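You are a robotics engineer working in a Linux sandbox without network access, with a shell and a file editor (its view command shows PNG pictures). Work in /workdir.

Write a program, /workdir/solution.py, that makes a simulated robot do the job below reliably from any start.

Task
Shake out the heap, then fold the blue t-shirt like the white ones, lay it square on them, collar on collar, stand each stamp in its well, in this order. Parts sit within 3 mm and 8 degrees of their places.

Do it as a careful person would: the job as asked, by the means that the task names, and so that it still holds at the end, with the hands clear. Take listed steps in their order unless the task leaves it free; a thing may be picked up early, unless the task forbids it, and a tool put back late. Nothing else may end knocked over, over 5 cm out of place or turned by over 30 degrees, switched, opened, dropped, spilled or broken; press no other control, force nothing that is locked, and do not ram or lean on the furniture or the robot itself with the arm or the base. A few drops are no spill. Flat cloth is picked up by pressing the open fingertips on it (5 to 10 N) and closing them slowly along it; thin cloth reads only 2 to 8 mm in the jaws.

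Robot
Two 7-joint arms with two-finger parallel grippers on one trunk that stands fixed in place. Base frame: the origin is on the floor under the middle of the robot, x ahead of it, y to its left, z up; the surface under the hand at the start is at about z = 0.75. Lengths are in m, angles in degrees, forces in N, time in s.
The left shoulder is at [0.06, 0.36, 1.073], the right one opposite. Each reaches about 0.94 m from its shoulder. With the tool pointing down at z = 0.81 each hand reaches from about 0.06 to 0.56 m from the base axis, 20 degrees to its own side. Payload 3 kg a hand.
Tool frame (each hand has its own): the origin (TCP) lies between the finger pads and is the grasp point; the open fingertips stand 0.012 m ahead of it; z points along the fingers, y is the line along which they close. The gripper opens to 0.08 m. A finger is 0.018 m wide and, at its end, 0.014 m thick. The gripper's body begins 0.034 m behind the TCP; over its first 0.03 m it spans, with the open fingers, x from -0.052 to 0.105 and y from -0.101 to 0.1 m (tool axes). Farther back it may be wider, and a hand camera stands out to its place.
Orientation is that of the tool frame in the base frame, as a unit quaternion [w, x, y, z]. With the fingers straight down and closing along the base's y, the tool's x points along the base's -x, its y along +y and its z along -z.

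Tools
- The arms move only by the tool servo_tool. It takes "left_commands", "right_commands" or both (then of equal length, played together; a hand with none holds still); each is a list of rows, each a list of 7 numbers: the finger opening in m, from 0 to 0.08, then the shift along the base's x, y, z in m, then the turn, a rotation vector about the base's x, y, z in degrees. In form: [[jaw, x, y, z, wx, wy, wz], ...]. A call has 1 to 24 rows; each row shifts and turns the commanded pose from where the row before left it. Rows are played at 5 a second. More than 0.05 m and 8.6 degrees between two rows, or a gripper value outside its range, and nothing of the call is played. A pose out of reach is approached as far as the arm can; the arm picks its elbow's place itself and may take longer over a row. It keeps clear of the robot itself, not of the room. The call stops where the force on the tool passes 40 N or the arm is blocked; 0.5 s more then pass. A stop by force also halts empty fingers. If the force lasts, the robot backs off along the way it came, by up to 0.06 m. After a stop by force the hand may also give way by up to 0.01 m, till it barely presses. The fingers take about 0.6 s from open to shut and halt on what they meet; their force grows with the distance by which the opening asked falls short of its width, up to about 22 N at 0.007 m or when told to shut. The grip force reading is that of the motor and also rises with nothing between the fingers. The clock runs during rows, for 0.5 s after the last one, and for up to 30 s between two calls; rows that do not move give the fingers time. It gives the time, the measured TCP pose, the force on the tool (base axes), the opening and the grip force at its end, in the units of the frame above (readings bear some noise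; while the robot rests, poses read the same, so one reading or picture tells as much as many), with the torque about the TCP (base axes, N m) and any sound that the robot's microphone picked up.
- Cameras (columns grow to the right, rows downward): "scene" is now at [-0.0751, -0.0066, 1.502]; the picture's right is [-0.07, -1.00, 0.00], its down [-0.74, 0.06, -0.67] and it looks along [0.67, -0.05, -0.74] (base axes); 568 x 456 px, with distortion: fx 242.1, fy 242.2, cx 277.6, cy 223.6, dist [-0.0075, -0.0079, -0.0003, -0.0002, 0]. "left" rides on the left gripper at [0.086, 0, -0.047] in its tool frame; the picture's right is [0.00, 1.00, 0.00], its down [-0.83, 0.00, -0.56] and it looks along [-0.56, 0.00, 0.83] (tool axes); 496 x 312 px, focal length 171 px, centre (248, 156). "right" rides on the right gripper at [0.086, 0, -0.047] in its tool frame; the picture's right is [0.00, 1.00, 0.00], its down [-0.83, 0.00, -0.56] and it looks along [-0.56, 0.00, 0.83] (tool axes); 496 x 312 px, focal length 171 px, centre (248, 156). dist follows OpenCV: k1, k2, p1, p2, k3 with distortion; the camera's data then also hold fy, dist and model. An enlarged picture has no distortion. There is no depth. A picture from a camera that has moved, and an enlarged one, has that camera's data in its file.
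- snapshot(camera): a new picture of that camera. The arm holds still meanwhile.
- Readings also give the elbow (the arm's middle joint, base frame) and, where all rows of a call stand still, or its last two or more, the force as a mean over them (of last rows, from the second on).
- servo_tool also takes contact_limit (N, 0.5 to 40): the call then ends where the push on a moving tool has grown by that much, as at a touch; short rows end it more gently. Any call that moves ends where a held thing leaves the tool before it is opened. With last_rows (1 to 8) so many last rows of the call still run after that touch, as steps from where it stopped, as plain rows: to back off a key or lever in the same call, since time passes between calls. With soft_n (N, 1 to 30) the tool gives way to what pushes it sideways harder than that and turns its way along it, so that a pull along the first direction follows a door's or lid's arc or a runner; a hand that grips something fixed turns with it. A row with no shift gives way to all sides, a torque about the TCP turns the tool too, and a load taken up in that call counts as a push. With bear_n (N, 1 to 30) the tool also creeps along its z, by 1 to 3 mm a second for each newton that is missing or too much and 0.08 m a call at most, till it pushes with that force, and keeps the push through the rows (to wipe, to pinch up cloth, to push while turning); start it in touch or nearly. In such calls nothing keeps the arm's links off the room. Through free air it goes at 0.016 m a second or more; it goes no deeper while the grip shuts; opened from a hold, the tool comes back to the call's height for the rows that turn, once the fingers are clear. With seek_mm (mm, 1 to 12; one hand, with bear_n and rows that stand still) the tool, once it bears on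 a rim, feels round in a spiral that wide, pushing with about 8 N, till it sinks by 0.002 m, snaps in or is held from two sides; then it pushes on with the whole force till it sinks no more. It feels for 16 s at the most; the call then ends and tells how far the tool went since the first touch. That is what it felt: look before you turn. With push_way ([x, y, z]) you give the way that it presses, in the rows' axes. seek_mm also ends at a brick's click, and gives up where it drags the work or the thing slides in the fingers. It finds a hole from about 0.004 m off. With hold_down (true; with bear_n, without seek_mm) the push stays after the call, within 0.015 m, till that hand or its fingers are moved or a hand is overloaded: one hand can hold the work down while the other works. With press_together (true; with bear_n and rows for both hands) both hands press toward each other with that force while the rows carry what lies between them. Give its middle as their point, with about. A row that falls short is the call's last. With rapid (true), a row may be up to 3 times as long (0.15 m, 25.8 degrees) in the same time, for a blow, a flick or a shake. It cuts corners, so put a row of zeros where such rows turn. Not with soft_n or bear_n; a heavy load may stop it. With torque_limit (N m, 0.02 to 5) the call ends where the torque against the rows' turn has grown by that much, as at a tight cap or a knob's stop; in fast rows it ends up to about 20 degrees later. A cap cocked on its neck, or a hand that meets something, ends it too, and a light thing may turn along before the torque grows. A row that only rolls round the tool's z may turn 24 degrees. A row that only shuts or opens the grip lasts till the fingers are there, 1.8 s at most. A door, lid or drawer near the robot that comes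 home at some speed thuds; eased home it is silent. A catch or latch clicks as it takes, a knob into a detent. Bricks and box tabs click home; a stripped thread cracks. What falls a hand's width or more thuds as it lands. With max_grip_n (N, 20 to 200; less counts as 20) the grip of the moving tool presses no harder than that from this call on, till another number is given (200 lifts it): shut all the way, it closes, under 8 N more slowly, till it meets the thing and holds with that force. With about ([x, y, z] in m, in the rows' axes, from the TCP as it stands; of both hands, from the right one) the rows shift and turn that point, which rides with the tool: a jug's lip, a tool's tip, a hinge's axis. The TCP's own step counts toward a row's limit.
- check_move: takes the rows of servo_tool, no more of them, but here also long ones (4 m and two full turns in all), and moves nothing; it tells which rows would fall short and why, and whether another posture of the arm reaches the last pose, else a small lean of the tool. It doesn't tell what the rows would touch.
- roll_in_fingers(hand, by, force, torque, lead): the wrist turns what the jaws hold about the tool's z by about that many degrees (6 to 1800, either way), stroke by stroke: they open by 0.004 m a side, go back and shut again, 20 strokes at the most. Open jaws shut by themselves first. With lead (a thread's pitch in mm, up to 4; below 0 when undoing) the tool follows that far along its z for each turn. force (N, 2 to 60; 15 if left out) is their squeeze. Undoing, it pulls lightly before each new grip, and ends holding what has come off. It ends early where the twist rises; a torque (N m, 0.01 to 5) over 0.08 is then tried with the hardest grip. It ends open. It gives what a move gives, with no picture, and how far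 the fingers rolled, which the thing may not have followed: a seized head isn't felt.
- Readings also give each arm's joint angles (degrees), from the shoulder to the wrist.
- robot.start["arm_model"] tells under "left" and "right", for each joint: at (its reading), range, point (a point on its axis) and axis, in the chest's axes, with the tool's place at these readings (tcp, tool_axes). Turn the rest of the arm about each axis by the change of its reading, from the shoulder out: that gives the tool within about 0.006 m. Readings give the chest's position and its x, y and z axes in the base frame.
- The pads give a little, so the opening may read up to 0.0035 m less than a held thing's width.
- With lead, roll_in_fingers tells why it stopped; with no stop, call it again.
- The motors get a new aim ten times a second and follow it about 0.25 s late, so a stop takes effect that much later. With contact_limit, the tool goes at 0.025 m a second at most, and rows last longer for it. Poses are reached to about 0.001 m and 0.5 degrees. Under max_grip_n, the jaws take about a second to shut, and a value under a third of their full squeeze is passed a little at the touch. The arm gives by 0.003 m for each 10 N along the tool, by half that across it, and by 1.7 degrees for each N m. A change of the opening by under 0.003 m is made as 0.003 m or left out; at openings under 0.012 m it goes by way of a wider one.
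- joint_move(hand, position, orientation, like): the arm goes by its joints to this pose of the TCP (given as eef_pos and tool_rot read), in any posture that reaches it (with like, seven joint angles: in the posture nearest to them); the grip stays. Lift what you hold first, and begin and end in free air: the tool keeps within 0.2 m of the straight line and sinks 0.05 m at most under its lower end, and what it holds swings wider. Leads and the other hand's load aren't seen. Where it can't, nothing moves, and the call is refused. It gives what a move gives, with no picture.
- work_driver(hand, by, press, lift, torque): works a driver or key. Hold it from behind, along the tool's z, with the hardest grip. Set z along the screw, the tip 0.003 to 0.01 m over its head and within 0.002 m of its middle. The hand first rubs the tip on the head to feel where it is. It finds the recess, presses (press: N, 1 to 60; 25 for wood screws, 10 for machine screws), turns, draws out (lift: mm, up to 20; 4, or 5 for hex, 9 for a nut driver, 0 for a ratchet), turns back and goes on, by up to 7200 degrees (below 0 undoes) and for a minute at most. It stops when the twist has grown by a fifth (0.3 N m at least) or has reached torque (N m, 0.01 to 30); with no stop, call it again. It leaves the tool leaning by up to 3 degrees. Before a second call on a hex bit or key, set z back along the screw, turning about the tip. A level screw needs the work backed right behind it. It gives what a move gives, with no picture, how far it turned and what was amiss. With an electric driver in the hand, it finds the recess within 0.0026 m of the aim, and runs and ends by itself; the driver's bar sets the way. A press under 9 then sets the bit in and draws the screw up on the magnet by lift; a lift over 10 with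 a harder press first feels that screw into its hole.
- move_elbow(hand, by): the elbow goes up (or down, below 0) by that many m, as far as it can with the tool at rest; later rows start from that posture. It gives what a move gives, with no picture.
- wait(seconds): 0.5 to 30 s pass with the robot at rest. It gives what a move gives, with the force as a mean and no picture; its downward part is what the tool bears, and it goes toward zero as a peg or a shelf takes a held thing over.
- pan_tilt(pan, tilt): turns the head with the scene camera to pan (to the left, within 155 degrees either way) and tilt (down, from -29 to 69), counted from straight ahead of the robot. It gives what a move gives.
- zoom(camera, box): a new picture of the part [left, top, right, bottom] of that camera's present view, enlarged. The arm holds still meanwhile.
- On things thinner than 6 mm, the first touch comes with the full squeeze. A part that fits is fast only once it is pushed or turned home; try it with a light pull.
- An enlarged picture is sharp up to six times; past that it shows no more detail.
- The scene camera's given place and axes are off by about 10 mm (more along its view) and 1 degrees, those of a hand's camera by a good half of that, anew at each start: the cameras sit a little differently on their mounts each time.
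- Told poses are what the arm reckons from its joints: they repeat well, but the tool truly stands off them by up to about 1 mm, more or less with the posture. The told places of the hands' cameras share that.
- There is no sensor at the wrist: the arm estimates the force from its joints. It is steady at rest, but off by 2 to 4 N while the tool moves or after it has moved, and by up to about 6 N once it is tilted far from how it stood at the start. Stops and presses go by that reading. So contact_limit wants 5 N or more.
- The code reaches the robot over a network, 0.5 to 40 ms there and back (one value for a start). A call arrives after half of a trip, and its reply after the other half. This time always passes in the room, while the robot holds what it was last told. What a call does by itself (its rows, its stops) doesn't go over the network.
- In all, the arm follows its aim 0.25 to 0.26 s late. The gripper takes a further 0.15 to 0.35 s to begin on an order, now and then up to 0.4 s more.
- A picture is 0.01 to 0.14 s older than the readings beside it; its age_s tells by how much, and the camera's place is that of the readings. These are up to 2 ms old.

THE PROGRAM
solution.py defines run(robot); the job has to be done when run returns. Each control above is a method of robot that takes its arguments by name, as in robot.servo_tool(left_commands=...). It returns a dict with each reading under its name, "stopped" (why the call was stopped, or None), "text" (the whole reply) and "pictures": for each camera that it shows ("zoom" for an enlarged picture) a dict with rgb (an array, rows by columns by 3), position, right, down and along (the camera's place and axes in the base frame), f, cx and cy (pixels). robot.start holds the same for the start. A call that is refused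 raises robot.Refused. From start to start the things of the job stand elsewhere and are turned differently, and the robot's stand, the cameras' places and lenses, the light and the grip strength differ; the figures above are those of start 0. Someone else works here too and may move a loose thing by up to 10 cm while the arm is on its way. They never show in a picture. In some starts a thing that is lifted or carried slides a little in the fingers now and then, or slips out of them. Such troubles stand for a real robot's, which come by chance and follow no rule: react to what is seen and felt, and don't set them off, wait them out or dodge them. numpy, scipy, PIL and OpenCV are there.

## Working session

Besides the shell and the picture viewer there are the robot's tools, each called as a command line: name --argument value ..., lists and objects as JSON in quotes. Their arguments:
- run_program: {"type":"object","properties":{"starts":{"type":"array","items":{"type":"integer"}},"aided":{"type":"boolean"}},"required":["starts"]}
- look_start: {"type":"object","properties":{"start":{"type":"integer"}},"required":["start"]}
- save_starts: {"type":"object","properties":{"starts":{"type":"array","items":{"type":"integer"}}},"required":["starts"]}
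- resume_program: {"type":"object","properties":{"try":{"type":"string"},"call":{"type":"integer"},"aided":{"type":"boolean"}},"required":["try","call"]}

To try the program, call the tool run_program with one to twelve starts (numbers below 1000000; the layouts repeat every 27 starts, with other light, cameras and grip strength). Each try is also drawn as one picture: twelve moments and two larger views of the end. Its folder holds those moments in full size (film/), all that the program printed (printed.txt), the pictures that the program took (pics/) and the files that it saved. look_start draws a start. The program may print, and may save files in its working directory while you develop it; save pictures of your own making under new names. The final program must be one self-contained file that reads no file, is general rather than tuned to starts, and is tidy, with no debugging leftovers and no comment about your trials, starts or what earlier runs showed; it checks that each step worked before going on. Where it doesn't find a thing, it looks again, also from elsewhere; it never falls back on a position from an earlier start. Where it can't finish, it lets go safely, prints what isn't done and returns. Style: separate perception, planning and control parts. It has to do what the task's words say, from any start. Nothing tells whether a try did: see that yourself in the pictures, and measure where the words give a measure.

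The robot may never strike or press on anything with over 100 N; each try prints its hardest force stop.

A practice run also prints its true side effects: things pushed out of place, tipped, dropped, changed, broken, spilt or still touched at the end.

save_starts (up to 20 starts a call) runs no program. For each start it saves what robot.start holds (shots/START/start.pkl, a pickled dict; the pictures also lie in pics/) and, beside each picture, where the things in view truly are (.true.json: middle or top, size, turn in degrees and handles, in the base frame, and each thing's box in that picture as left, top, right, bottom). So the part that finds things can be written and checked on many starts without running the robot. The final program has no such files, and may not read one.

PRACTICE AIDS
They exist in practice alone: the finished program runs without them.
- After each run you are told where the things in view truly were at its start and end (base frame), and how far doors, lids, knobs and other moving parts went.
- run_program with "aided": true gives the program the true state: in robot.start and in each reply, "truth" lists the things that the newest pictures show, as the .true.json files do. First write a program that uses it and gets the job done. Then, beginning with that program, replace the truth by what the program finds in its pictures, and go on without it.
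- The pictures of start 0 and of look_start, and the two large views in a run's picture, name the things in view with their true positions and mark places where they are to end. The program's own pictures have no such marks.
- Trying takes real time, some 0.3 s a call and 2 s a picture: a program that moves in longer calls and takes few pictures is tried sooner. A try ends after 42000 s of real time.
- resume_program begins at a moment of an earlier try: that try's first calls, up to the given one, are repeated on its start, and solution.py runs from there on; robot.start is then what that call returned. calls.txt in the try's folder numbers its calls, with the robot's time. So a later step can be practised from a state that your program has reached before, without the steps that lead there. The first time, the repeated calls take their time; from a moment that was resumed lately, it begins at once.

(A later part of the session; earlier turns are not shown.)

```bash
        return "would fall short" not in text

    def attempt(self, *legs, **options):
        """Plays the legs; False if the robot was stopped or fell short."""
        path = sample_legs(self.pose, legs)
        while path:
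            part, path = path[:24], path[24:]
            rows = self.commands(part)
            table = np.concatenate(list(rows.values()))
            if np.linalg.norm(table[:, 1:4], axis=1).max() > 0.0499 or np.linalg.norm(table[:, 4:], axis=1).max() > 8.55:
                rows["rapid"] = True
            stopped = self.call("servo_tool", **rows, **options)["stopped"]
            self.pose.update(part[-1])
            tools = {hand: self.tool(hand) for hand in part[-1]}
            short = [hand for hand, tool in tools.items() if np.linalg.norm(tool.p - self.pose[hand].p) > 0.014
                     or np.linalg.norm(turn_vector(tool.R @ self.pose[hand].R.T)) > 5]
            if stopped or short:
                LOG("   !!", short, str(stopped)[:110], [(t.p - self.pose[h].p).round(3) for h, t in tools.items()], TEXT(self.state))  #D
                for hand, tool in tools.items():
                    self.pose[hand] = self.pose[hand].fitted(tool.p, tool.R)
                return False
        return True

    def run(self, *legs, **options):
        if not self.attempt(*legs, **options):
            raise Trouble("a hand could not follow its path")

    def travel(self, still=0, **goals):
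        """Brings hands to their goals through free air."""
        self.run(*travel_legs(self.pose, goals), *[goals] * still)

    def settle(self, hand, goal):
        """Brings the measured pose to the goal more closely than one move does."""
        for _ in range(4):
            tool, aim = self.tool(hand), self.pose[hand]
            miss, twist = goal.p - tool.p, goal.R @ tool.R.T
            LOG("     settle", (miss * 1000).round(2), turn_vector(twist).round(2))  #D
            if np.linalg.norm(miss[:2]) < 0.00025 and abs(miss[2]) < 0.001 and np.linalg.norm(turn_vector(twist)) < 0.4:
                return
            self.run({hand: aim.fitted(aim.p + miss, twist @ aim.R), "rows": 2})

    def lift_elbows(self):
        for hand in HANDS:
            sag = arm_joints(hand, self.pose[hand])[0][2] - self.state[hand + "_elbow"][2]
            if sag > 0.04:
                self.call("move_elbow", hand=hand, by=float(sag))
                LOG("   elbow", hand, round(sag, 3), STATE(self))  #D

    def let_go(self):
        """Puts down whatever the hands hold, opens them and raises them."""
        for hand in HANDS:
            pose = self.pose[hand]
            if pose.jaw < 0.002 and pose.p[2] > TABLE + 0.07 and self.width(hand) > 0.001:
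                self.attempt({hand: pose.but(z=TABLE + 0.12 if pose.p[2] > TABLE + 0.12 else None)})
                self.attempt({hand: self.pose[hand].but(z=TABLE + 0.04)}, contact_limit=6)
        for hand in HANDS:
            opened = self.pose[hand].but(jaw=max(self.pose[hand].jaw, 0.04))
            self.attempt({hand: opened}, {hand: opened.but(z=max(opened.p[2], TRAVEL_HEIGHT))})

    def park(self, *hands):
        self.travel(**{hand: parking_pose(hand, self.pose[hand]) for hand in hands or HANDS})
        self.lift_elbows()


class Eyes:
    """Takes enlarged pictures of places, with the cameras' measured mounts."""

    def __init__(self, arms):
        self.arms = arms
        self.mounts = {camera: np.zeros(6) for camera in (*HANDS, "scene")}
        self.whole = {camera: View(arms.call("snapshot", camera=camera)["pictures"][camera], camera)
                      for camera in self.mounts}
        self.in_tool = {hand: relative(arms.tool(hand), Body(*self.whole[hand].told)) for hand in HANDS}

    def see(self, camera, point, size):
        """A view of the given size in metres around a point, from where the camera is."""
        whole = self.whole[camera]
        if camera in HANDS:
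            place = combined(self.arms.tool(camera), self.in_tool[camera])
            whole.told = (place.p, place.R)
        whole.remount(self.mounts[camera])
        full = np.array(whole.rgb.shape[1::-1])
        half = full * np.clip(size * whole.scale(point) / full[1], 1 / 6, 1) / 2
        middle = np.clip(whole.pixels(point), half, full - half)
        box = [int(round(value)) for value in (*(middle - half), *(middle + half))]
        picture = self.arms.call("zoom", camera=camera, box=box)["pictures"]["zoom"]
        KEEP(self, camera, picture)  #D
        return View(picture, camera, self.mounts[camera])

    def look(self, hand, point, size, height, side=0.0, az=None):
        """Brings a hand's camera over a point and takes a view of it."""
        arms = self.arms
        present = arms.pose[hand] if az is None else arms.pose[hand].but(az=az)
        other = HANDS[hand == "left"]
        other_arm = arm_balls(other, arms.pose[other])[0] + [0, 0, 0, 0.05]
        for pose in viewing_poses(hand, point, height, side, present, other_arm)[:30:3]:
            if arms.can(*travel_legs(arms.pose, {hand: pose})):
                arms.travel(still=2, **{hand: pose})
                return self.see(hand, point, size)
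        raise Trouble("no view from the hand's camera can be reached")
E
python - <<'E'
s=open('/workdir/src/d1_reach.py').read()
old=s[s.index('def arm_balls'):s.index('def ball_gap')]
new='''def arm_joints(hand, pose):
    """Elbow (held high) and wrist of an arm in this pose, and the level direction toward its inner side."""
    shoulder, pointing = SHOULDER[hand], pose.R[:, 2]
    flange = pose.p - 0.207 * pointing
    side = unit(np.cross(UP, flange - shoulder))
    wrist = flange + 0.088 * unit(np.cross(side, pointing))
    span = np.linalg.norm(wrist - shoulder)
    line = (wrist - shoulder) / span
    along = np.clip((0.3266 ** 2 - 0.3928 ** 2 + span ** 2) / (2 * span), -0.326, 0.326)
    elbow = shoulder + along * line + np.sqrt(0.3266 ** 2 - along ** 2) * unit(UP - line * line[2])
    return elbow, wrist, side * (-1 if hand == "left" else 1)


def arm_balls(hand, pose):
    """Balls (x, y, z, radius) that cover hand and forearm, and the reach that the arm has to spare."""
    elbow, wrist, inward = arm_joints(hand, pose)
    balls = [[*(wrist + (elbow - wrist) * s), 0.055] for s in (0, 0.25, 0.5, 0.75, 1)]
    balls += [[*(wrist + (elbow - wrist) * s + 0.085 * inward), 0.045] for s in (0, 0.2, 0.4)]
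    return (np.vstack([np.c_[pose.p + HAND_BALLS[:, :3] @ pose.R.T, HAND_BALLS[:, 3]], balls]),
            0.715 - np.linalg.norm(wrist - SHOULDER[hand]))


'''
s=s.replace(old,new).replace('HAND_BALLS = np','TRAVEL_HEIGHT = TABLE + 0.14\nHAND_BALLS = np',1)
s+='''

def sample_legs(start, legs):
    """The hands' poses, row by row, along legs."""
    hands = [hand for hand in HANDS if any(hand in leg for leg in legs)]
    now, path = dict(start), []
    for leg in legs:
        step, count = leg.get("step", 0.048), leg.get("rows", 1)
        spin = leg.get("spin", 8.0 if step <= 0.05 else 15.0)
        for hand in hands:
            a, b = now[hand], leg.get(hand, now[hand])
            angle = np.hypot(b.az - a.az, b.lean - a.lean) + abs(b.roll - a.roll)
            count = int(max(count, np.ceil(np.linalg.norm(b.p - a.p) / step - 1e-6), np.ceil(angle / spin)))
        path += [{hand: now[hand].toward(leg.get(hand, now[hand]), (i + 1) / count) for hand in hands}
                 for i in range(count)]
        now.update(path[-1])
    return path


def gap_along(start, legs):
    """The smallest gap between the arms along legs."""
    path = sample_legs(start, [{**leg, "step": 0.06, "spin": 20} for leg in legs])
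    return min(ball_gap(*[arm_balls(hand, {**start, **poses}[hand])[0] for hand in HANDS]) for poses in path)


def travel_legs(start, goals):
    """Legs up, across and down to the goals; two hands go together, or in turn where that keeps them farther apart."""
    def high(pose):
        return pose.but(z=max(pose.p[2], TRAVEL_HEIGHT))

    rise = {hand: high(start[hand]) for hand in goals if start[hand].p[2] < TRAVEL_HEIGHT - 0.015}
    across = {hand: high(goal) for hand, goal in goals.items()}
    down = {hand: goal for hand, goal in goals.items() if goal.p[2] < TRAVEL_HEIGHT}
    ways = [[across]]
    if len(goals) == 2 and gap_along({**start, **rise}, ways[0]) < 0.045:
        ways += [[{hand: across[hand]} for hand in order] for order in permutations(HANDS)]
        ways.sort(key=lambda way: -round(gap_along({**start, **rise}, way), 2))
    return [{**leg, "step": 0.09} for leg in [rise, *ways[0], down] if leg]


def parking_pose(hand, present):
    """A pose out of the way of the other arm and of the scene camera."""
    if hand == "left":
        return Pose([0.45, 0.48, 1.08], np.clip(present.az, 5, 200), 10)
    return Pose([0.42, -0.58, 1.08], np.clip(present.az, -200, -20), 10)
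'''
open('/workdir/src/d1_reach.py','w').write(s)
E
cat > src/e2_survey.py <<'E'
class Table:
    """What is where: found by looking, and kept up to date."""

    def __init__(self, arms, eyes):
        self.arms, self.eyes = arms, eyes
        self.holder = self.pile = self.edge = self.board_side = None
        self.stamps, self.seated = {}, set()

    def search(self, spot, hand, near=None):
        """Looks for something: where it was, with the scene camera, then with a hand's camera all over its side."""
        if near is not None and (found := spot(self.eyes.look(hand, near, 0.5, 0.34))) is not None:
            return found
        side = 1 if hand == "left" else -1
        for x, y in ((0.65, 0.2 if side > 0 else -0.5), (0.6, 0.0 if side > 0 else -0.3)):
            if (found := spot(self.eyes.see("scene", np.array([x, y, TABLE]), 0.55))) is not None:
                return found
        for x, y in product((0.6, 0.75, 0.45), (0.2, 0.4, 0.0) if side > 0 else (-0.5, -0.3, -0.7)):
            with suppress(Trouble):
                if (found := spot(self.eyes.look(hand, np.array([x, y, TABLE]), 0.5, 0.34))) is not None:
                    return found
        raise Trouble("the stamp holder was not found" if side > 0 else "the pile of white shirts was not found")

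    def measure_mount(self, hand, marks, body, sight):
        """Views a marked body from several sides and works out how the hand's camera sits; returns the body."""
        for _ in range(3):
            self.eyes.mounts[hand], sightings = np.zeros(6), []
            first = heading(body.p - SHOULDER[hand]) + (200 if hand == "left" else -200)
            for swing, height, side in ((0, 0.21, 30), (0, 0.21, -30), (90, 0.17, 0), (180, 0.3, 12), (180, 0.2, -25)):
                view = self.eyes.look(hand, body.p, 0.3, height, side, first - np.sign(first) * swing)
                if (seen := sight(view)) is not None:
                    body = seen[0]
                    sightings.append((view, seen[1]))
            if len(sightings) >= 4:
                mount, body, miss = calibrate(on_floor(marks), body, sightings)
                LOG("mount", hand, len(sightings), mount.round(4), body.p.round(4), turn_vector(body.R).round(1), round(miss, 2))  #D
                if miss < 2.5:
                    self.eyes.mounts[hand] = mount
                    return body
        raise Trouble(f"the {hand} camera could not be calibrated")

    def survey(self):
        def wells(view):
            if (rough := spot_holder(view)) is not None:
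                holder, share = fit_holder([view], rough)
                return (holder, view.pixels(holder.world(on_floor(WELLS)))) if share > 0.6 else None

        self.arms.park()
        self.pile = self.measure_mount("right", PRINT, self.search(spot_pile, "right")[0], spot_pile)
        self.pile = Body(at_height(self.pile.p, PILE_TOP), turn(heading(self.pile.R[:, 0]) * UP))
        self.arms.park("right")
        self.holder = self.measure_mount("left", WELLS, self.search(spot_holder, "left"), wells)
        for back in (0.18, 0.26, 0.12):
            view = self.eyes.look("left", at_height(self.holder.p - [back, 0.08, 0], TABLE), 1.0, 0.36, az=160)
            self.edge = find_table_edge(view, self.holder.p[1] + np.linspace(-0.25, 0.1, 30))
            if self.edge is not None:
                self.board_side = find_board_side(view, self.holder)
                LOG("edge", self.edge, "board", self.board_side)  #D
                return
        raise Trouble("the table's edge was not found")

    def find_holder(self):
        """Measures the holder's pose anew; returns the views that it was measured in."""
        for again in range(3):
            if again:
                self.holder = self.search(lambda view: spot_holder(view, self.seated), "left", self.holder.p)
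            views = [self.eyes.look("left", self.holder.p, 0.22, 0.21, side) for side in (-18, 18)]
            standing = [well_poses(colour, self.holder, -WELL_DEPTH)[0] for colour in self.seated]
            holder, share = fit_holder(views, self.holder, standing)
            LOG("  holder", holder.p.round(4), turn_vector(holder.R).round(1), round(share, 2))  #D
            if share > 0.55:
                self.holder = holder
                self.stamps.update({colour: well_poses(colour, holder, -WELL_DEPTH)[0] for colour in self.seated})
                return views
        raise Trouble("the stamp holder could not be measured")

    def inspect_stamp(self, colour, near):
        """The stamp's pose from close views around a place, or None."""
        for _ in range(2):
            views = [self.eyes.look("left", near, 0.15, 0.19, side) for side in (-24, 24)]
            fits = [fit_stamp(colour, views, ball, self.holder) for ball, _ in find_knobs(colour, views, near, 0.12)]
            if not fits:
                return None
            stamp, share = max(fits, key=lambda fit: fit[1])
            LOG("  inspect", colour, stamp.p.round(4), round(stamp.tilt), round(share, 2), TRUE(self.arms, colour, stamp))  #D
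            if share > 0.55:
                return stamp
            near = at_height(stamp.world(BALL / 2), TABLE + 0.025)
        return None

    def overviews(self, middle):
        return [self.eyes.look("left", at_height(middle, TABLE), 0.45, 0.34, side, az=90) for side in (-16, 16)]

    def find_stamp(self, colour, views=None):
        """Looks for a stamp where it was last, then in overviews of ever more of the table."""
        last = self.stamps.get(colour)
        stamp = last and self.inspect_stamp(colour, last.world(BALL / 2))
        board = np.array([self.edge + 0.16, self.board_side + 0.09, TABLE])
        middles = [last.p] if last else [board]
        middles += [board + [x, y, 0] for x, y in product((0, 0.2), (0, -0.2, 0.2))]
        while stamp is None and middles:
            middle = middles.pop(0)
            with suppress(Trouble):
                views = views or self.overviews(middle)
                for ball, _ in find_knobs(colour, views, middle, 0.32):
                    stamp = stamp or self.inspect_stamp(colour, at_height(ball, TABLE + 0.025))
            views = None
        if stamp is None:
            raise Trouble(f"the {colour} stamp was not found")
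        self.stamps[colour] = stamp
        return stamp

    def obstacles(self, but=None):
        pile = np.c_[pile_outline(self.pile) - 0.015 * UP, np.full(len(pile_outline(self.pile)), 0.015)]
        return np.vstack([stamp_balls(stamp for colour, stamp in self.stamps.items() if colour != but),
                          holder_balls(self.holder), pile])
E
cat > src/e3_stamps.py <<'E'
class StampWork:
    """Stands stamps aside and in their wells, with the left hand."""

    def __init__(self, table):
        self.table, self.arms, self.eyes = table, table.arms, table.eyes

    def take(self, colour, goals):
        """Takes a stamp by its knob and carries it over one of the goals.

        Returns its pose in the hand and the pose that puts it down, or None if it was moved or lost."""
        arms, stamp = self.arms, self.table.stamps[colour]
        for grasp, put in stamp_moves("left", colour, stamp, goals, self.table.obstacles(colour), arms.pose["left"])[:25]:
            over = grasp.but(by=0.04 * (UP if stamp.tilt > 55 else stamp.R[:, 2]))
            carry = [{"left": pose.but(jaw=0), "spin": 12} for pose in
                     (over, over.but(z=TRAVEL_HEIGHT), put.but(z=TRAVEL_HEIGHT), put.but(by=0.02 * UP))]
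            if arms.can(*travel_legs(arms.pose, {"left": over}), {"left": grasp}, *carry, {"left": put}):
                break
        else:
            raise Trouble(f"the {colour} stamp cannot be reached")
        LOG("  take", colour, "grasp", np.round([grasp.az, grasp.lean, grasp.roll]), "put", np.round([put.az, put.lean, put.roll]), put.p.round(3))  #D
        arms.travel(still=1, left=over)
        view = self.eyes.see("left", stamp.world(BALL / 2), 0.1)
        seen, share = refit_stamp(colour, [view], stamp, self.table.holder)
        LOG("    over", round(share, 2), ((seen.world(BALL) - stamp.world(BALL)) * 1000).round(1))  #D
        if share < 0.4 or np.linalg.norm(seen.world(BALL) - stamp.world(BALL)) > 0.006:
            return None
        arms.run({"left": grasp, "step": 0.015}, {"left": grasp})
        held = relative(arms.tool("left"), stamp)
        arms.run({"left": grasp.but(jaw=0)}, *carry)
        LOG("    carried", STATE(arms))  #D
        return (held, put.but(jaw=0)) if arms.width("left") > 0.008 else None

    def release(self):
        opened = self.arms.pose["left"].but(jaw=KNOB_JAW)
        self.arms.run({"left": opened, "rows": 2}, {"left": opened.but(z=TRAVEL_HEIGHT), "step": 0.03})
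        self.arms.lift_elbows()

    def in_hand(self, colour, held):
        """The held stamp's pose in the hand as its camera sees it, or None if it is not there."""
        tool = self.arms.tool("left")
        stamp = combined(tool, held)
        view = self.eyes.see("left", stamp.world(BALL / 3), 0.085)
        for slide in (0, 0.004, 0.008):
            start = Body(stamp.p - slide * UP, stamp.R)
            seen, share = refit_stamp(colour, [view], start, self.table.holder, (0.004, 0.002, 0.001, 0.001))
            LOG("    in hand", round(share, 2), ((relative(tool, seen).p - held.p) * 1000).round(2), turn_vector(relative(tool, seen).R @ held.R.T).round(1))  #D
            if share > 0.55:
                return relative(tool, seen)
        return None

    def stand_aside(self, colour):
        """Stands a stamp upright on bare table, away from where the shirt is folded."""
        table = self.table
        middle = np.array([table.edge + 0.2, table.board_side + 0.26])
        views = [self.eyes.look("left", at_height(middle, TABLE), 0.45, 0.34, az=90)]
        others = table.obstacles(colour)
        spots = [middle + [x, y] for y in (0, 0.025, -0.02) for x in (0, 0.07, -0.07, 0.14, 0.035, -0.035, 0.21, -0.12)]
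        spots += [np.array([table.edge + x, table.board_side + y]) for x in (0.41, 0.45) for y in (0.18, 0.12, 0.06)]
        spots = [spot for spot in spots if is_bare(views, spot, 0.04)
                 and (np.linalg.norm(others[:, :2] - spot, axis=1) - others[:, 3]).min() > 0.04]
        if not spots:
            raise Trouble("there is no free place to stand a stamp")
        goals = [Body(at_height(spot, TABLE + 0.001), turn(angle * UP)) for spot in spots[:2] for angle in range(0, 360, 30)]
        if (taken := self.take(colour, goals)) is not None:
            held, put = taken
            self.arms.attempt({"left": put, "step": 0.005}, contact_limit=7)
            ball = combined(self.arms.tool("left"), held).world(BALL / 3)
            table.stamps[colour] = Body(at_height(ball, TABLE), np.eye(3))
        self.release()

    def clear_the_way(self):
        """Moves the stamps that the shirt or the hands would brush against."""
        table = self.table
        views = table.overviews([table.edge + 0.16, table.board_side + 0.09])
        for colour in WELLS:
            with suppress(Trouble):
                table.find_stamp(colour, views)
        for colour in sorted(table.stamps, key=lambda c: table.stamps[c].tilt):
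            for _ in range(3):
                if table.stamps[colour].world(BALL / 2)[1] > table.board_side + 0.07:
                    break
                try:
                    self.stand_aside(colour)
                    table.find_stamp(colour)
                except Trouble as trouble:
                    LOG("TROUBLE", trouble)  #D
                    self.arms.let_go()

    def insert(self, colour):
        """Takes an upright stamp, lines it up with its well by eye and lowers it in."""
        arms, table = self.arms, self.table
        taken = self.take(colour, well_poses(colour, table.holder))
        held = taken and taken[0]
        for height, nudge in ((0.02, None), *((0.003, n) for n in (0, 0, 0.0006, -0.0006, 0.0012, -0.0012))):
            held = held and self.in_hand(colour, held)
            if held is None:
                break
            stamp = combined(arms.tool("left"), held)
            others = [stamp] + [table.stamps[other] for other in table.seated]
            holder, share = fit_holder([self.eyes.see("left", table.holder.p, 0.2)], table.holder, others)
            LOG("    holder", round(share, 2), ((holder.p - table.holder.p) * 1000).round(2), turn_vector(holder.R @ table.holder.R.T).round(1))  #D
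            if share < 0.4:
                break
            goal = max(well_poses(colour, holder, 0.003), key=lambda pose: np.trace(pose.R.T @ stamp.R))
            goal.p += (nudge or 0) * arms.tool("left").R[:, 0]
            arms.settle("left", pose_for(goal, held, arms.pose["left"]))
            if nudge is None:
                continue
            above = arms.pose["left"]
            arms.attempt({"left": above.but(by=-(0.002 + WELL_DEPTH) * holder.R[:, 2]), "step": 0.0015}, contact_limit=6)
            depth = -holder.local(combined(arms.tool("left"), held).p)[2]
            LOG("    depth", round(depth * 1000, 1), arms.force("left"))  #D
            if depth > WELL_DEPTH - 0.003:
                table.stamps[colour] = combined(arms.tool("left"), held)
                self.release()
                return
            arms.run({"left": above, "rows": 3})
        if arms.width("left") > 0.008 and arms.pose["left"].jaw == 0:
            self.put_back(colour, held or taken[0])
        self.release()

    def put_back(self, colour, held):
        put = pose_for(self.table.stamps[colour], held, self.arms.pose["left"])
        put = max((put.but(az=put.az + 360 * k) for k in (-1, 0, 1)), key=lambda pose: wrist_room("left", pose))
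        self.arms.travel(left=put.but(by=0.02 * UP))
        self.arms.attempt({"left": put, "step": 0.004}, contact_limit=7)

    def seat(self, colour):
        """Works on a stamp till it is seen to stand in its well."""
        table = self.table
        for _ in range(7):
            try:
                table.seated.discard(colour)
                table.find_holder()
                stamp = table.find_stamp(colour)
                LOG("  local", colour, (relative(table.holder, stamp).p - at_height(WELLS[colour], 0)).round(4))  #D
                if is_seated(colour, stamp, table.holder):
                    table.seated.add(colour)
                    return
                if stamp.tilt > 55:
                    self.stand_aside(colour)
                else:
                    self.insert(colour)
            except Trouble as trouble:
                LOG("TROUBLE", trouble)  #D
                self.arms.let_go()
E
cat > dev/devhead.py <<'E'
import time,pickle,sys,traceback
T0=time.time(); KEPT=[0]; TRUTH={}; CLOCK=[0]
def LOG(*a):
    with open('log.txt','a') as f: print(f'{CLOCK[0]:.0f}/{time.time()-T0:.0f}',*a,file=f)
def TEXT(s): return ' '.join(l for l in s.get('text','').split('\n') if not l.startswith(('left_','right_','time','chest','head','stopped')))[:260]
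def STATE(A):
    L=A.state; return ' | '.join(f"{h[0]} {np.round(L[h+'_eef_pos'],3).tolist()} w={L[h+'_width']} F={L[h+'_wrist_force']} q={np.round(L[h+'_joint angles']).astype(int).tolist()}" for h in HANDS)
def KEEP(eyes,cam,pic):
    f=sys._getframe(2)
    while f.f_code.co_name in('look','see','<listcomp>','<lambda>','overviews','top_view'): f=f.f_back
    KEPT[0]+=1; st=eyes.arms.state; n=f'p{KEPT[0]:03d}_{f.f_code.co_name}'; CLOCK[0]=st['time_s']
    for t in st.get('truth') or []:
        if t['name']!='folded white t-shirt' or t['centre'][2]>0.77: TRUTH[t['name']]=t
    cv2.imwrite(n+'.png',pic['rgb'][...,::-1])
    pickle.dump(dict(cam=cam,mount=eyes.mounts[cam],pic={k:v for k,v in pic.items() if k!='rgb'},state={k:v for k,v in st.items() if k not in('pictures','text','truth','arm_model')},truth=dict(TRUTH)),open(n+'.pkl','wb'))
NAME={'red':'round stamp','green':'square stamp','orange':'triangular stamp','purple':'hexagonal stamp','yellow':'oval stamp'}
def TRUE(A,c,b):
    t=TRUTH.get(NAME[c]); return f'p{KEPT[0]} '+(f"true err {((b.world([0,0,.0255])-t['centre'])*1000).round(1)} tilt {t['tilt']}" if t else '')
E
cat > dev/run_stamps.py <<'E'
def run(robot):
    try:
        arms=Arms(robot); eyes=Eyes(arms); table=Table(arms,eyes); table.survey(); W=StampWork(table); W.clear_the_way(); LOG('CLEARED')
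        for c in WELLS: W.seat(c)
        arms.park(); LOG('END',table.seated)
    except Exception: LOG(traceback.format_exc())
E
cat > dev/build.sh <<'E'
#!/bin/bash
# build.sh MAINFILE : development build with logging
cd /workdir; for f in src/[a-e]*.py dev/devhead.py "$@"; do cat $f; echo; echo; done > solution.py; python -c "exec(open('solution.py').read())"
E
chmod +x dev/build.sh; sed -i 's/^from functools/from contextlib import suppress\nfrom functools/' src/a_geom.py; dev/build.sh dev/run_stamps.py; ls src
cat > /tmp/t.py <<'E'
exec(open('dev/off.py').read())
import time
for r in RUNS:
    v=load(r,'sc_board',-1); h=spot_holder(v); T=v.truth; v=load(r,'sc_pile',-1); p=spot_pile(v); T=v.truth; b=np.array(T['stamp board']['centre']); v=load(r,'L0')
    print(r,h and (h.p-T['stamp holder']['centre']).round(3),p and (p[0].p-T['folded white t-shirt']['centre']).round(3), (find_table_edge(v,b[1]+np.linspace(-.25,.1,30)) or 9)-b[0],find_board_side(v,h)-b[1],is_bare([v],b+[0.02,.165,0],.04))
t=time.time(); s=Body([.5,.1,.759],np.eye(3)); M=stamp_moves('left','red',s,well_poses('red',h),holder_balls(h),Pose([0,0,0],90)); print(len(M),time.time()-t)
t=time.time(); V=viewing_poses('left',s.p,.2,20,Pose([0,0,0],90)); print(vars(V[0]),time.time()-t)
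E
python /tmp/t.py
```

```text
a_geom.py
b_view.py
c1_edges.py
c2_stamps.py
c3_table.py
d1_reach.py
d2_stamp_plan.py
e1_arms.py
e2_survey.py
e3_stamps.py
runs/005_start14 [0.025 0.001 0.009] [ 0.022 -0.017  0.011] -0.20199999999999974 -0.09709296389215258 True
runs/005_start9 [-0.012 -0.01   0.009] [-0.018 -0.013  0.011] -0.19999999999999973 -0.09762197828458857 True
runs/005_start2 [-0.001  0.012  0.009] [0.011 0.011 0.011] -0.21199999999999974 -0.09762324857322943 True
runs/005_start15 [-0.004 -0.001  0.009] [-0.01   0.     0.011] -0.20399999999999985 -0.09723816501804042 True
runs/005_start16 [-0.005  0.007  0.011] [-0.013  0.012  0.011] -0.20199999999999974 -0.10107018142643648 False
runs/005_start21 [-0.031 -0.001  0.009] [-0.026  0.015  0.011] -0.20399999999999985 -0.0948456592323301 True
runs/005_start0 [-0.037 -0.01   0.009] [-0.03   0.006  0.011] -0.20399999999999974 -0.10246544941534623 True
runs/005_start17 [-0.003 -0.005  0.009] [-0.006  0.009  0.011] -0.19999999999999984 -0.08850919901016019 True
runs/005_start22 [ 0.016 -0.017  0.009] [ 0.027 -0.025  0.011] -0.21399999999999975 -0.09744083760138356 True
runs/005_start7 [0.03  0.013 0.009] [0.016 0.008 0.011] -0.20599999999999974 -0.09506345105970726 True
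runs/005_start10 [ 0.016 -0.005  0.009] [0.004 0.    0.011] -0.19999999999999973 -0.0970244898926251 True
runs/005_start23 [-0.016 -0.023  0.009] [-0.024  0.001  0.011] -0.20599999999999974 -0.10069937247661229 True
75 1.5832476615905762
{'p': array([0.43  , 0.0442, 0.8951]), 'az': np.float64(90.0), 'lean': 12, 'roll': 0.0, 'jaw': 0.08} 0.04671931266784668
```

```bash
cd /workdir && ls -la . src dev && wc -l src/*.py && cat dev/build.sh dev/devhead.py dev/run_stamps.py
```

```text
.:
total 104
drwxr-xr-x  9 agent agent  4096 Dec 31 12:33 .
drwxr-xr-x 22 root  root   4096 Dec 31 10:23 ..
drwxr-xr-x  2 agent agent  4096 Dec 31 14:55 dev
drwxr-xr-x  2 agent agent  4096 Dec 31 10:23 pics
drwxr-xr-x 24 agent agent  4096 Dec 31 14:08 runs
drwxr-xr-x 42 agent agent  4096 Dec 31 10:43 shots
-rw-r--r--  1 agent agent 58213 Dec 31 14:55 solution.py
drwxr-xr-x  2 agent agent  4096 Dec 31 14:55 src
drwxr-xr-x  3 agent agent  4096 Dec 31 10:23 start0
drwxr-xr-x  2 agent agent  4096 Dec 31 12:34 v

dev:
total 108
drwxr-xr-x 2 agent agent 4096 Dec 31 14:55 .
drwxr-xr-x 9 agent agent 4096 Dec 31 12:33 ..
-rwxr-xr-x 1 agent agent  210 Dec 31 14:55 build.sh
-rw-r--r-- 1 agent agent 4821 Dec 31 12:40 ctl0.py
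-rw-r--r-- 1 agent agent 1471 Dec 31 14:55 devhead.py
-rw-r--r-- 1 agent agent 1227 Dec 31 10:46 e1.py
-rw-r--r-- 1 agent agent 3184 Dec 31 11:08 e2.py
-rw-r--r-- 1 agent agent 6398 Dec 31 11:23 e3.py
-rw-r--r-- 1 agent agent 2237 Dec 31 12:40 e4.py
-rw-r--r-- 1 agent agent 2143 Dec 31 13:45 e5.py
-rw-r--r-- 1 agent agent 2124 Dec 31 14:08 e6.py
-rw-r--r-- 1 agent agent 2328 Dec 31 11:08 ids.py
-rw-r--r-- 1 agent agent 2790 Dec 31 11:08 lib0.py
-rw-r--r-- 1 agent agent  588 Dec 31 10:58 m.py
-rw-r--r-- 1 agent agent  368 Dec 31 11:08 mkid.py
-rw-r--r-- 1 agent agent 1815 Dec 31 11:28 mock.py
-rw-r--r-- 1 agent agent  380 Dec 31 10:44 mont.py
-rw-r--r-- 1 agent agent 1352 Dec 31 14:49 off.py
-rw-r--r-- 1 agent agent  596 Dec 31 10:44 ov.py
-rw-r--r-- 1 agent agent  701 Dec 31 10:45 ov2.py
-rw-r--r-- 1 agent agent 3129 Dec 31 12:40 prim0.py
-rw-r--r-- 1 agent agent 2221 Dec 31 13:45 prim1.py
-rw-r--r-- 1 agent agent 1268 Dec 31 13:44 rect.py
-rw-r--r-- 1 agent agent  291 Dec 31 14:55 run_stamps.py
-rw-r--r-- 1 agent agent  727 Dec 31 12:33 strip.py

src:
total 76
drwxr-xr-x 2 agent agent  4096 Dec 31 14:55 .
drwxr-xr-x 9 agent agent  4096 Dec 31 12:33 ..
-rw-r--r-- 1 agent agent  2378 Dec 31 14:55 a_geom.py
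-rw-r--r-- 1 agent agent  4155 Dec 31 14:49 b_view.py
-rw-r--r-- 1 agent agent  4072 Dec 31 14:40 c1_edges.py
-rw-r--r-- 1 agent agent 10769 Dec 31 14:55 c2_stamps.py
-rw-r--r-- 1 agent agent  2804 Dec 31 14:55 c3_table.py
-rw-r--r-- 1 agent agent  7449 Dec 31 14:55 d1_reach.py
-rw-r--r-- 1 agent agent  2832 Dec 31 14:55 d2_stamp_plan.py
-rw-r--r-- 1 agent agent  7386 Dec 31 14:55 e1_arms.py
-rw-r--r-- 1 agent agent  6564 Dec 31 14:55 e2_survey.py
-rw-r--r-- 1 agent agent  8018 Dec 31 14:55 e3_stamps.py
   74 src/a_geom.py
   94 src/b_view.py
   83 src/c1_edges.py
  199 src/c2_stamps.py
   52 src/c3_table.py
  137 src/d1_reach.py
   66 src/d2_stamp_plan.py
  151 src/e1_arms.py
  115 src/e2_survey.py
  146 src/e3_stamps.py
 1117 total
#!/bin/bash
# build.sh MAINFILE : development build with logging
cd /workdir; for f in src/[a-e]*.py dev/devhead.py "$@"; do cat $f; echo; echo; done > solution.py; python -c "exec(open('solution.py').read())"
import time,pickle,sys,traceback
T0=time.time(); KEPT=[0]; TRUTH={}; CLOCK=[0]
def LOG(*a):
    with open('log.txt','a') as f: print(f'{CLOCK[0]:.0f}/{time.time()-T0:.0f}',*a,file=f)
def TEXT(s): return ' '.join(l for l in s.get('text','').split('\n') if not l.startswith(('left_','right_','time','chest','head','stopped')))[:260]
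def STATE(A):
    L=A.state; return ' | '.join(f"{h[0]} {np.round(L[h+'_eef_pos'],3).tolist()} w={L[h+'_width']} F={L[h+'_wrist_force']} q={np.round(L[h+'_joint angles']).astype(int).tolist()}" for h in HANDS)
def KEEP(eyes,cam,pic):
    f=sys._getframe(2)
    while f.f_code.co_name in('look','see','<listcomp>','<lambda>','overviews','top_view'): f=f.f_back
    KEPT[0]+=1; st=eyes.arms.state; n=f'p{KEPT[0]:03d}_{f.f_code.co_name}'; CLOCK[0]=st['time_s']
    for t in st.get('truth') or []:
        if t['name']!='folded white t-shirt' or t['centre'][2]>0.77: TRUTH[t['name']]=t
    cv2.imwrite(n+'.png',pic['rgb'][...,::-1])
    pickle.dump(dict(cam=cam,mount=eyes.mounts[cam],pic={k:v for k,v in pic.items() if k!='rgb'},state={k:v for k,v in st.items() if k not in('pictures','text','truth','arm_model')},truth=dict(TRUTH)),open(n+'.pkl','wb'))
NAME={'red':'round stamp','green':'square stamp','orange':'triangular stamp','purple':'hexagonal stamp','yellow':'oval stamp'}
def TRUE(A,c,b):
    t=TRUTH.get(NAME[c]); return f'p{KEPT[0]} '+(f"true err {((b.world([0,0,.0255])-t['centre'])*1000).round(1)} tilt {t['tilt']}" if t else '')
def run(robot):
    try:
        arms=Arms(robot); eyes=Eyes(arms); table=Table(arms,eyes); table.survey(); W=StampWork(table); W.clear_the_way(); LOG('CLEARED')
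        for c in WELLS: W.seat(c)
        arms.park(); LOG('END',table.seated)
    except Exception: LOG(traceback.format_exc())
```

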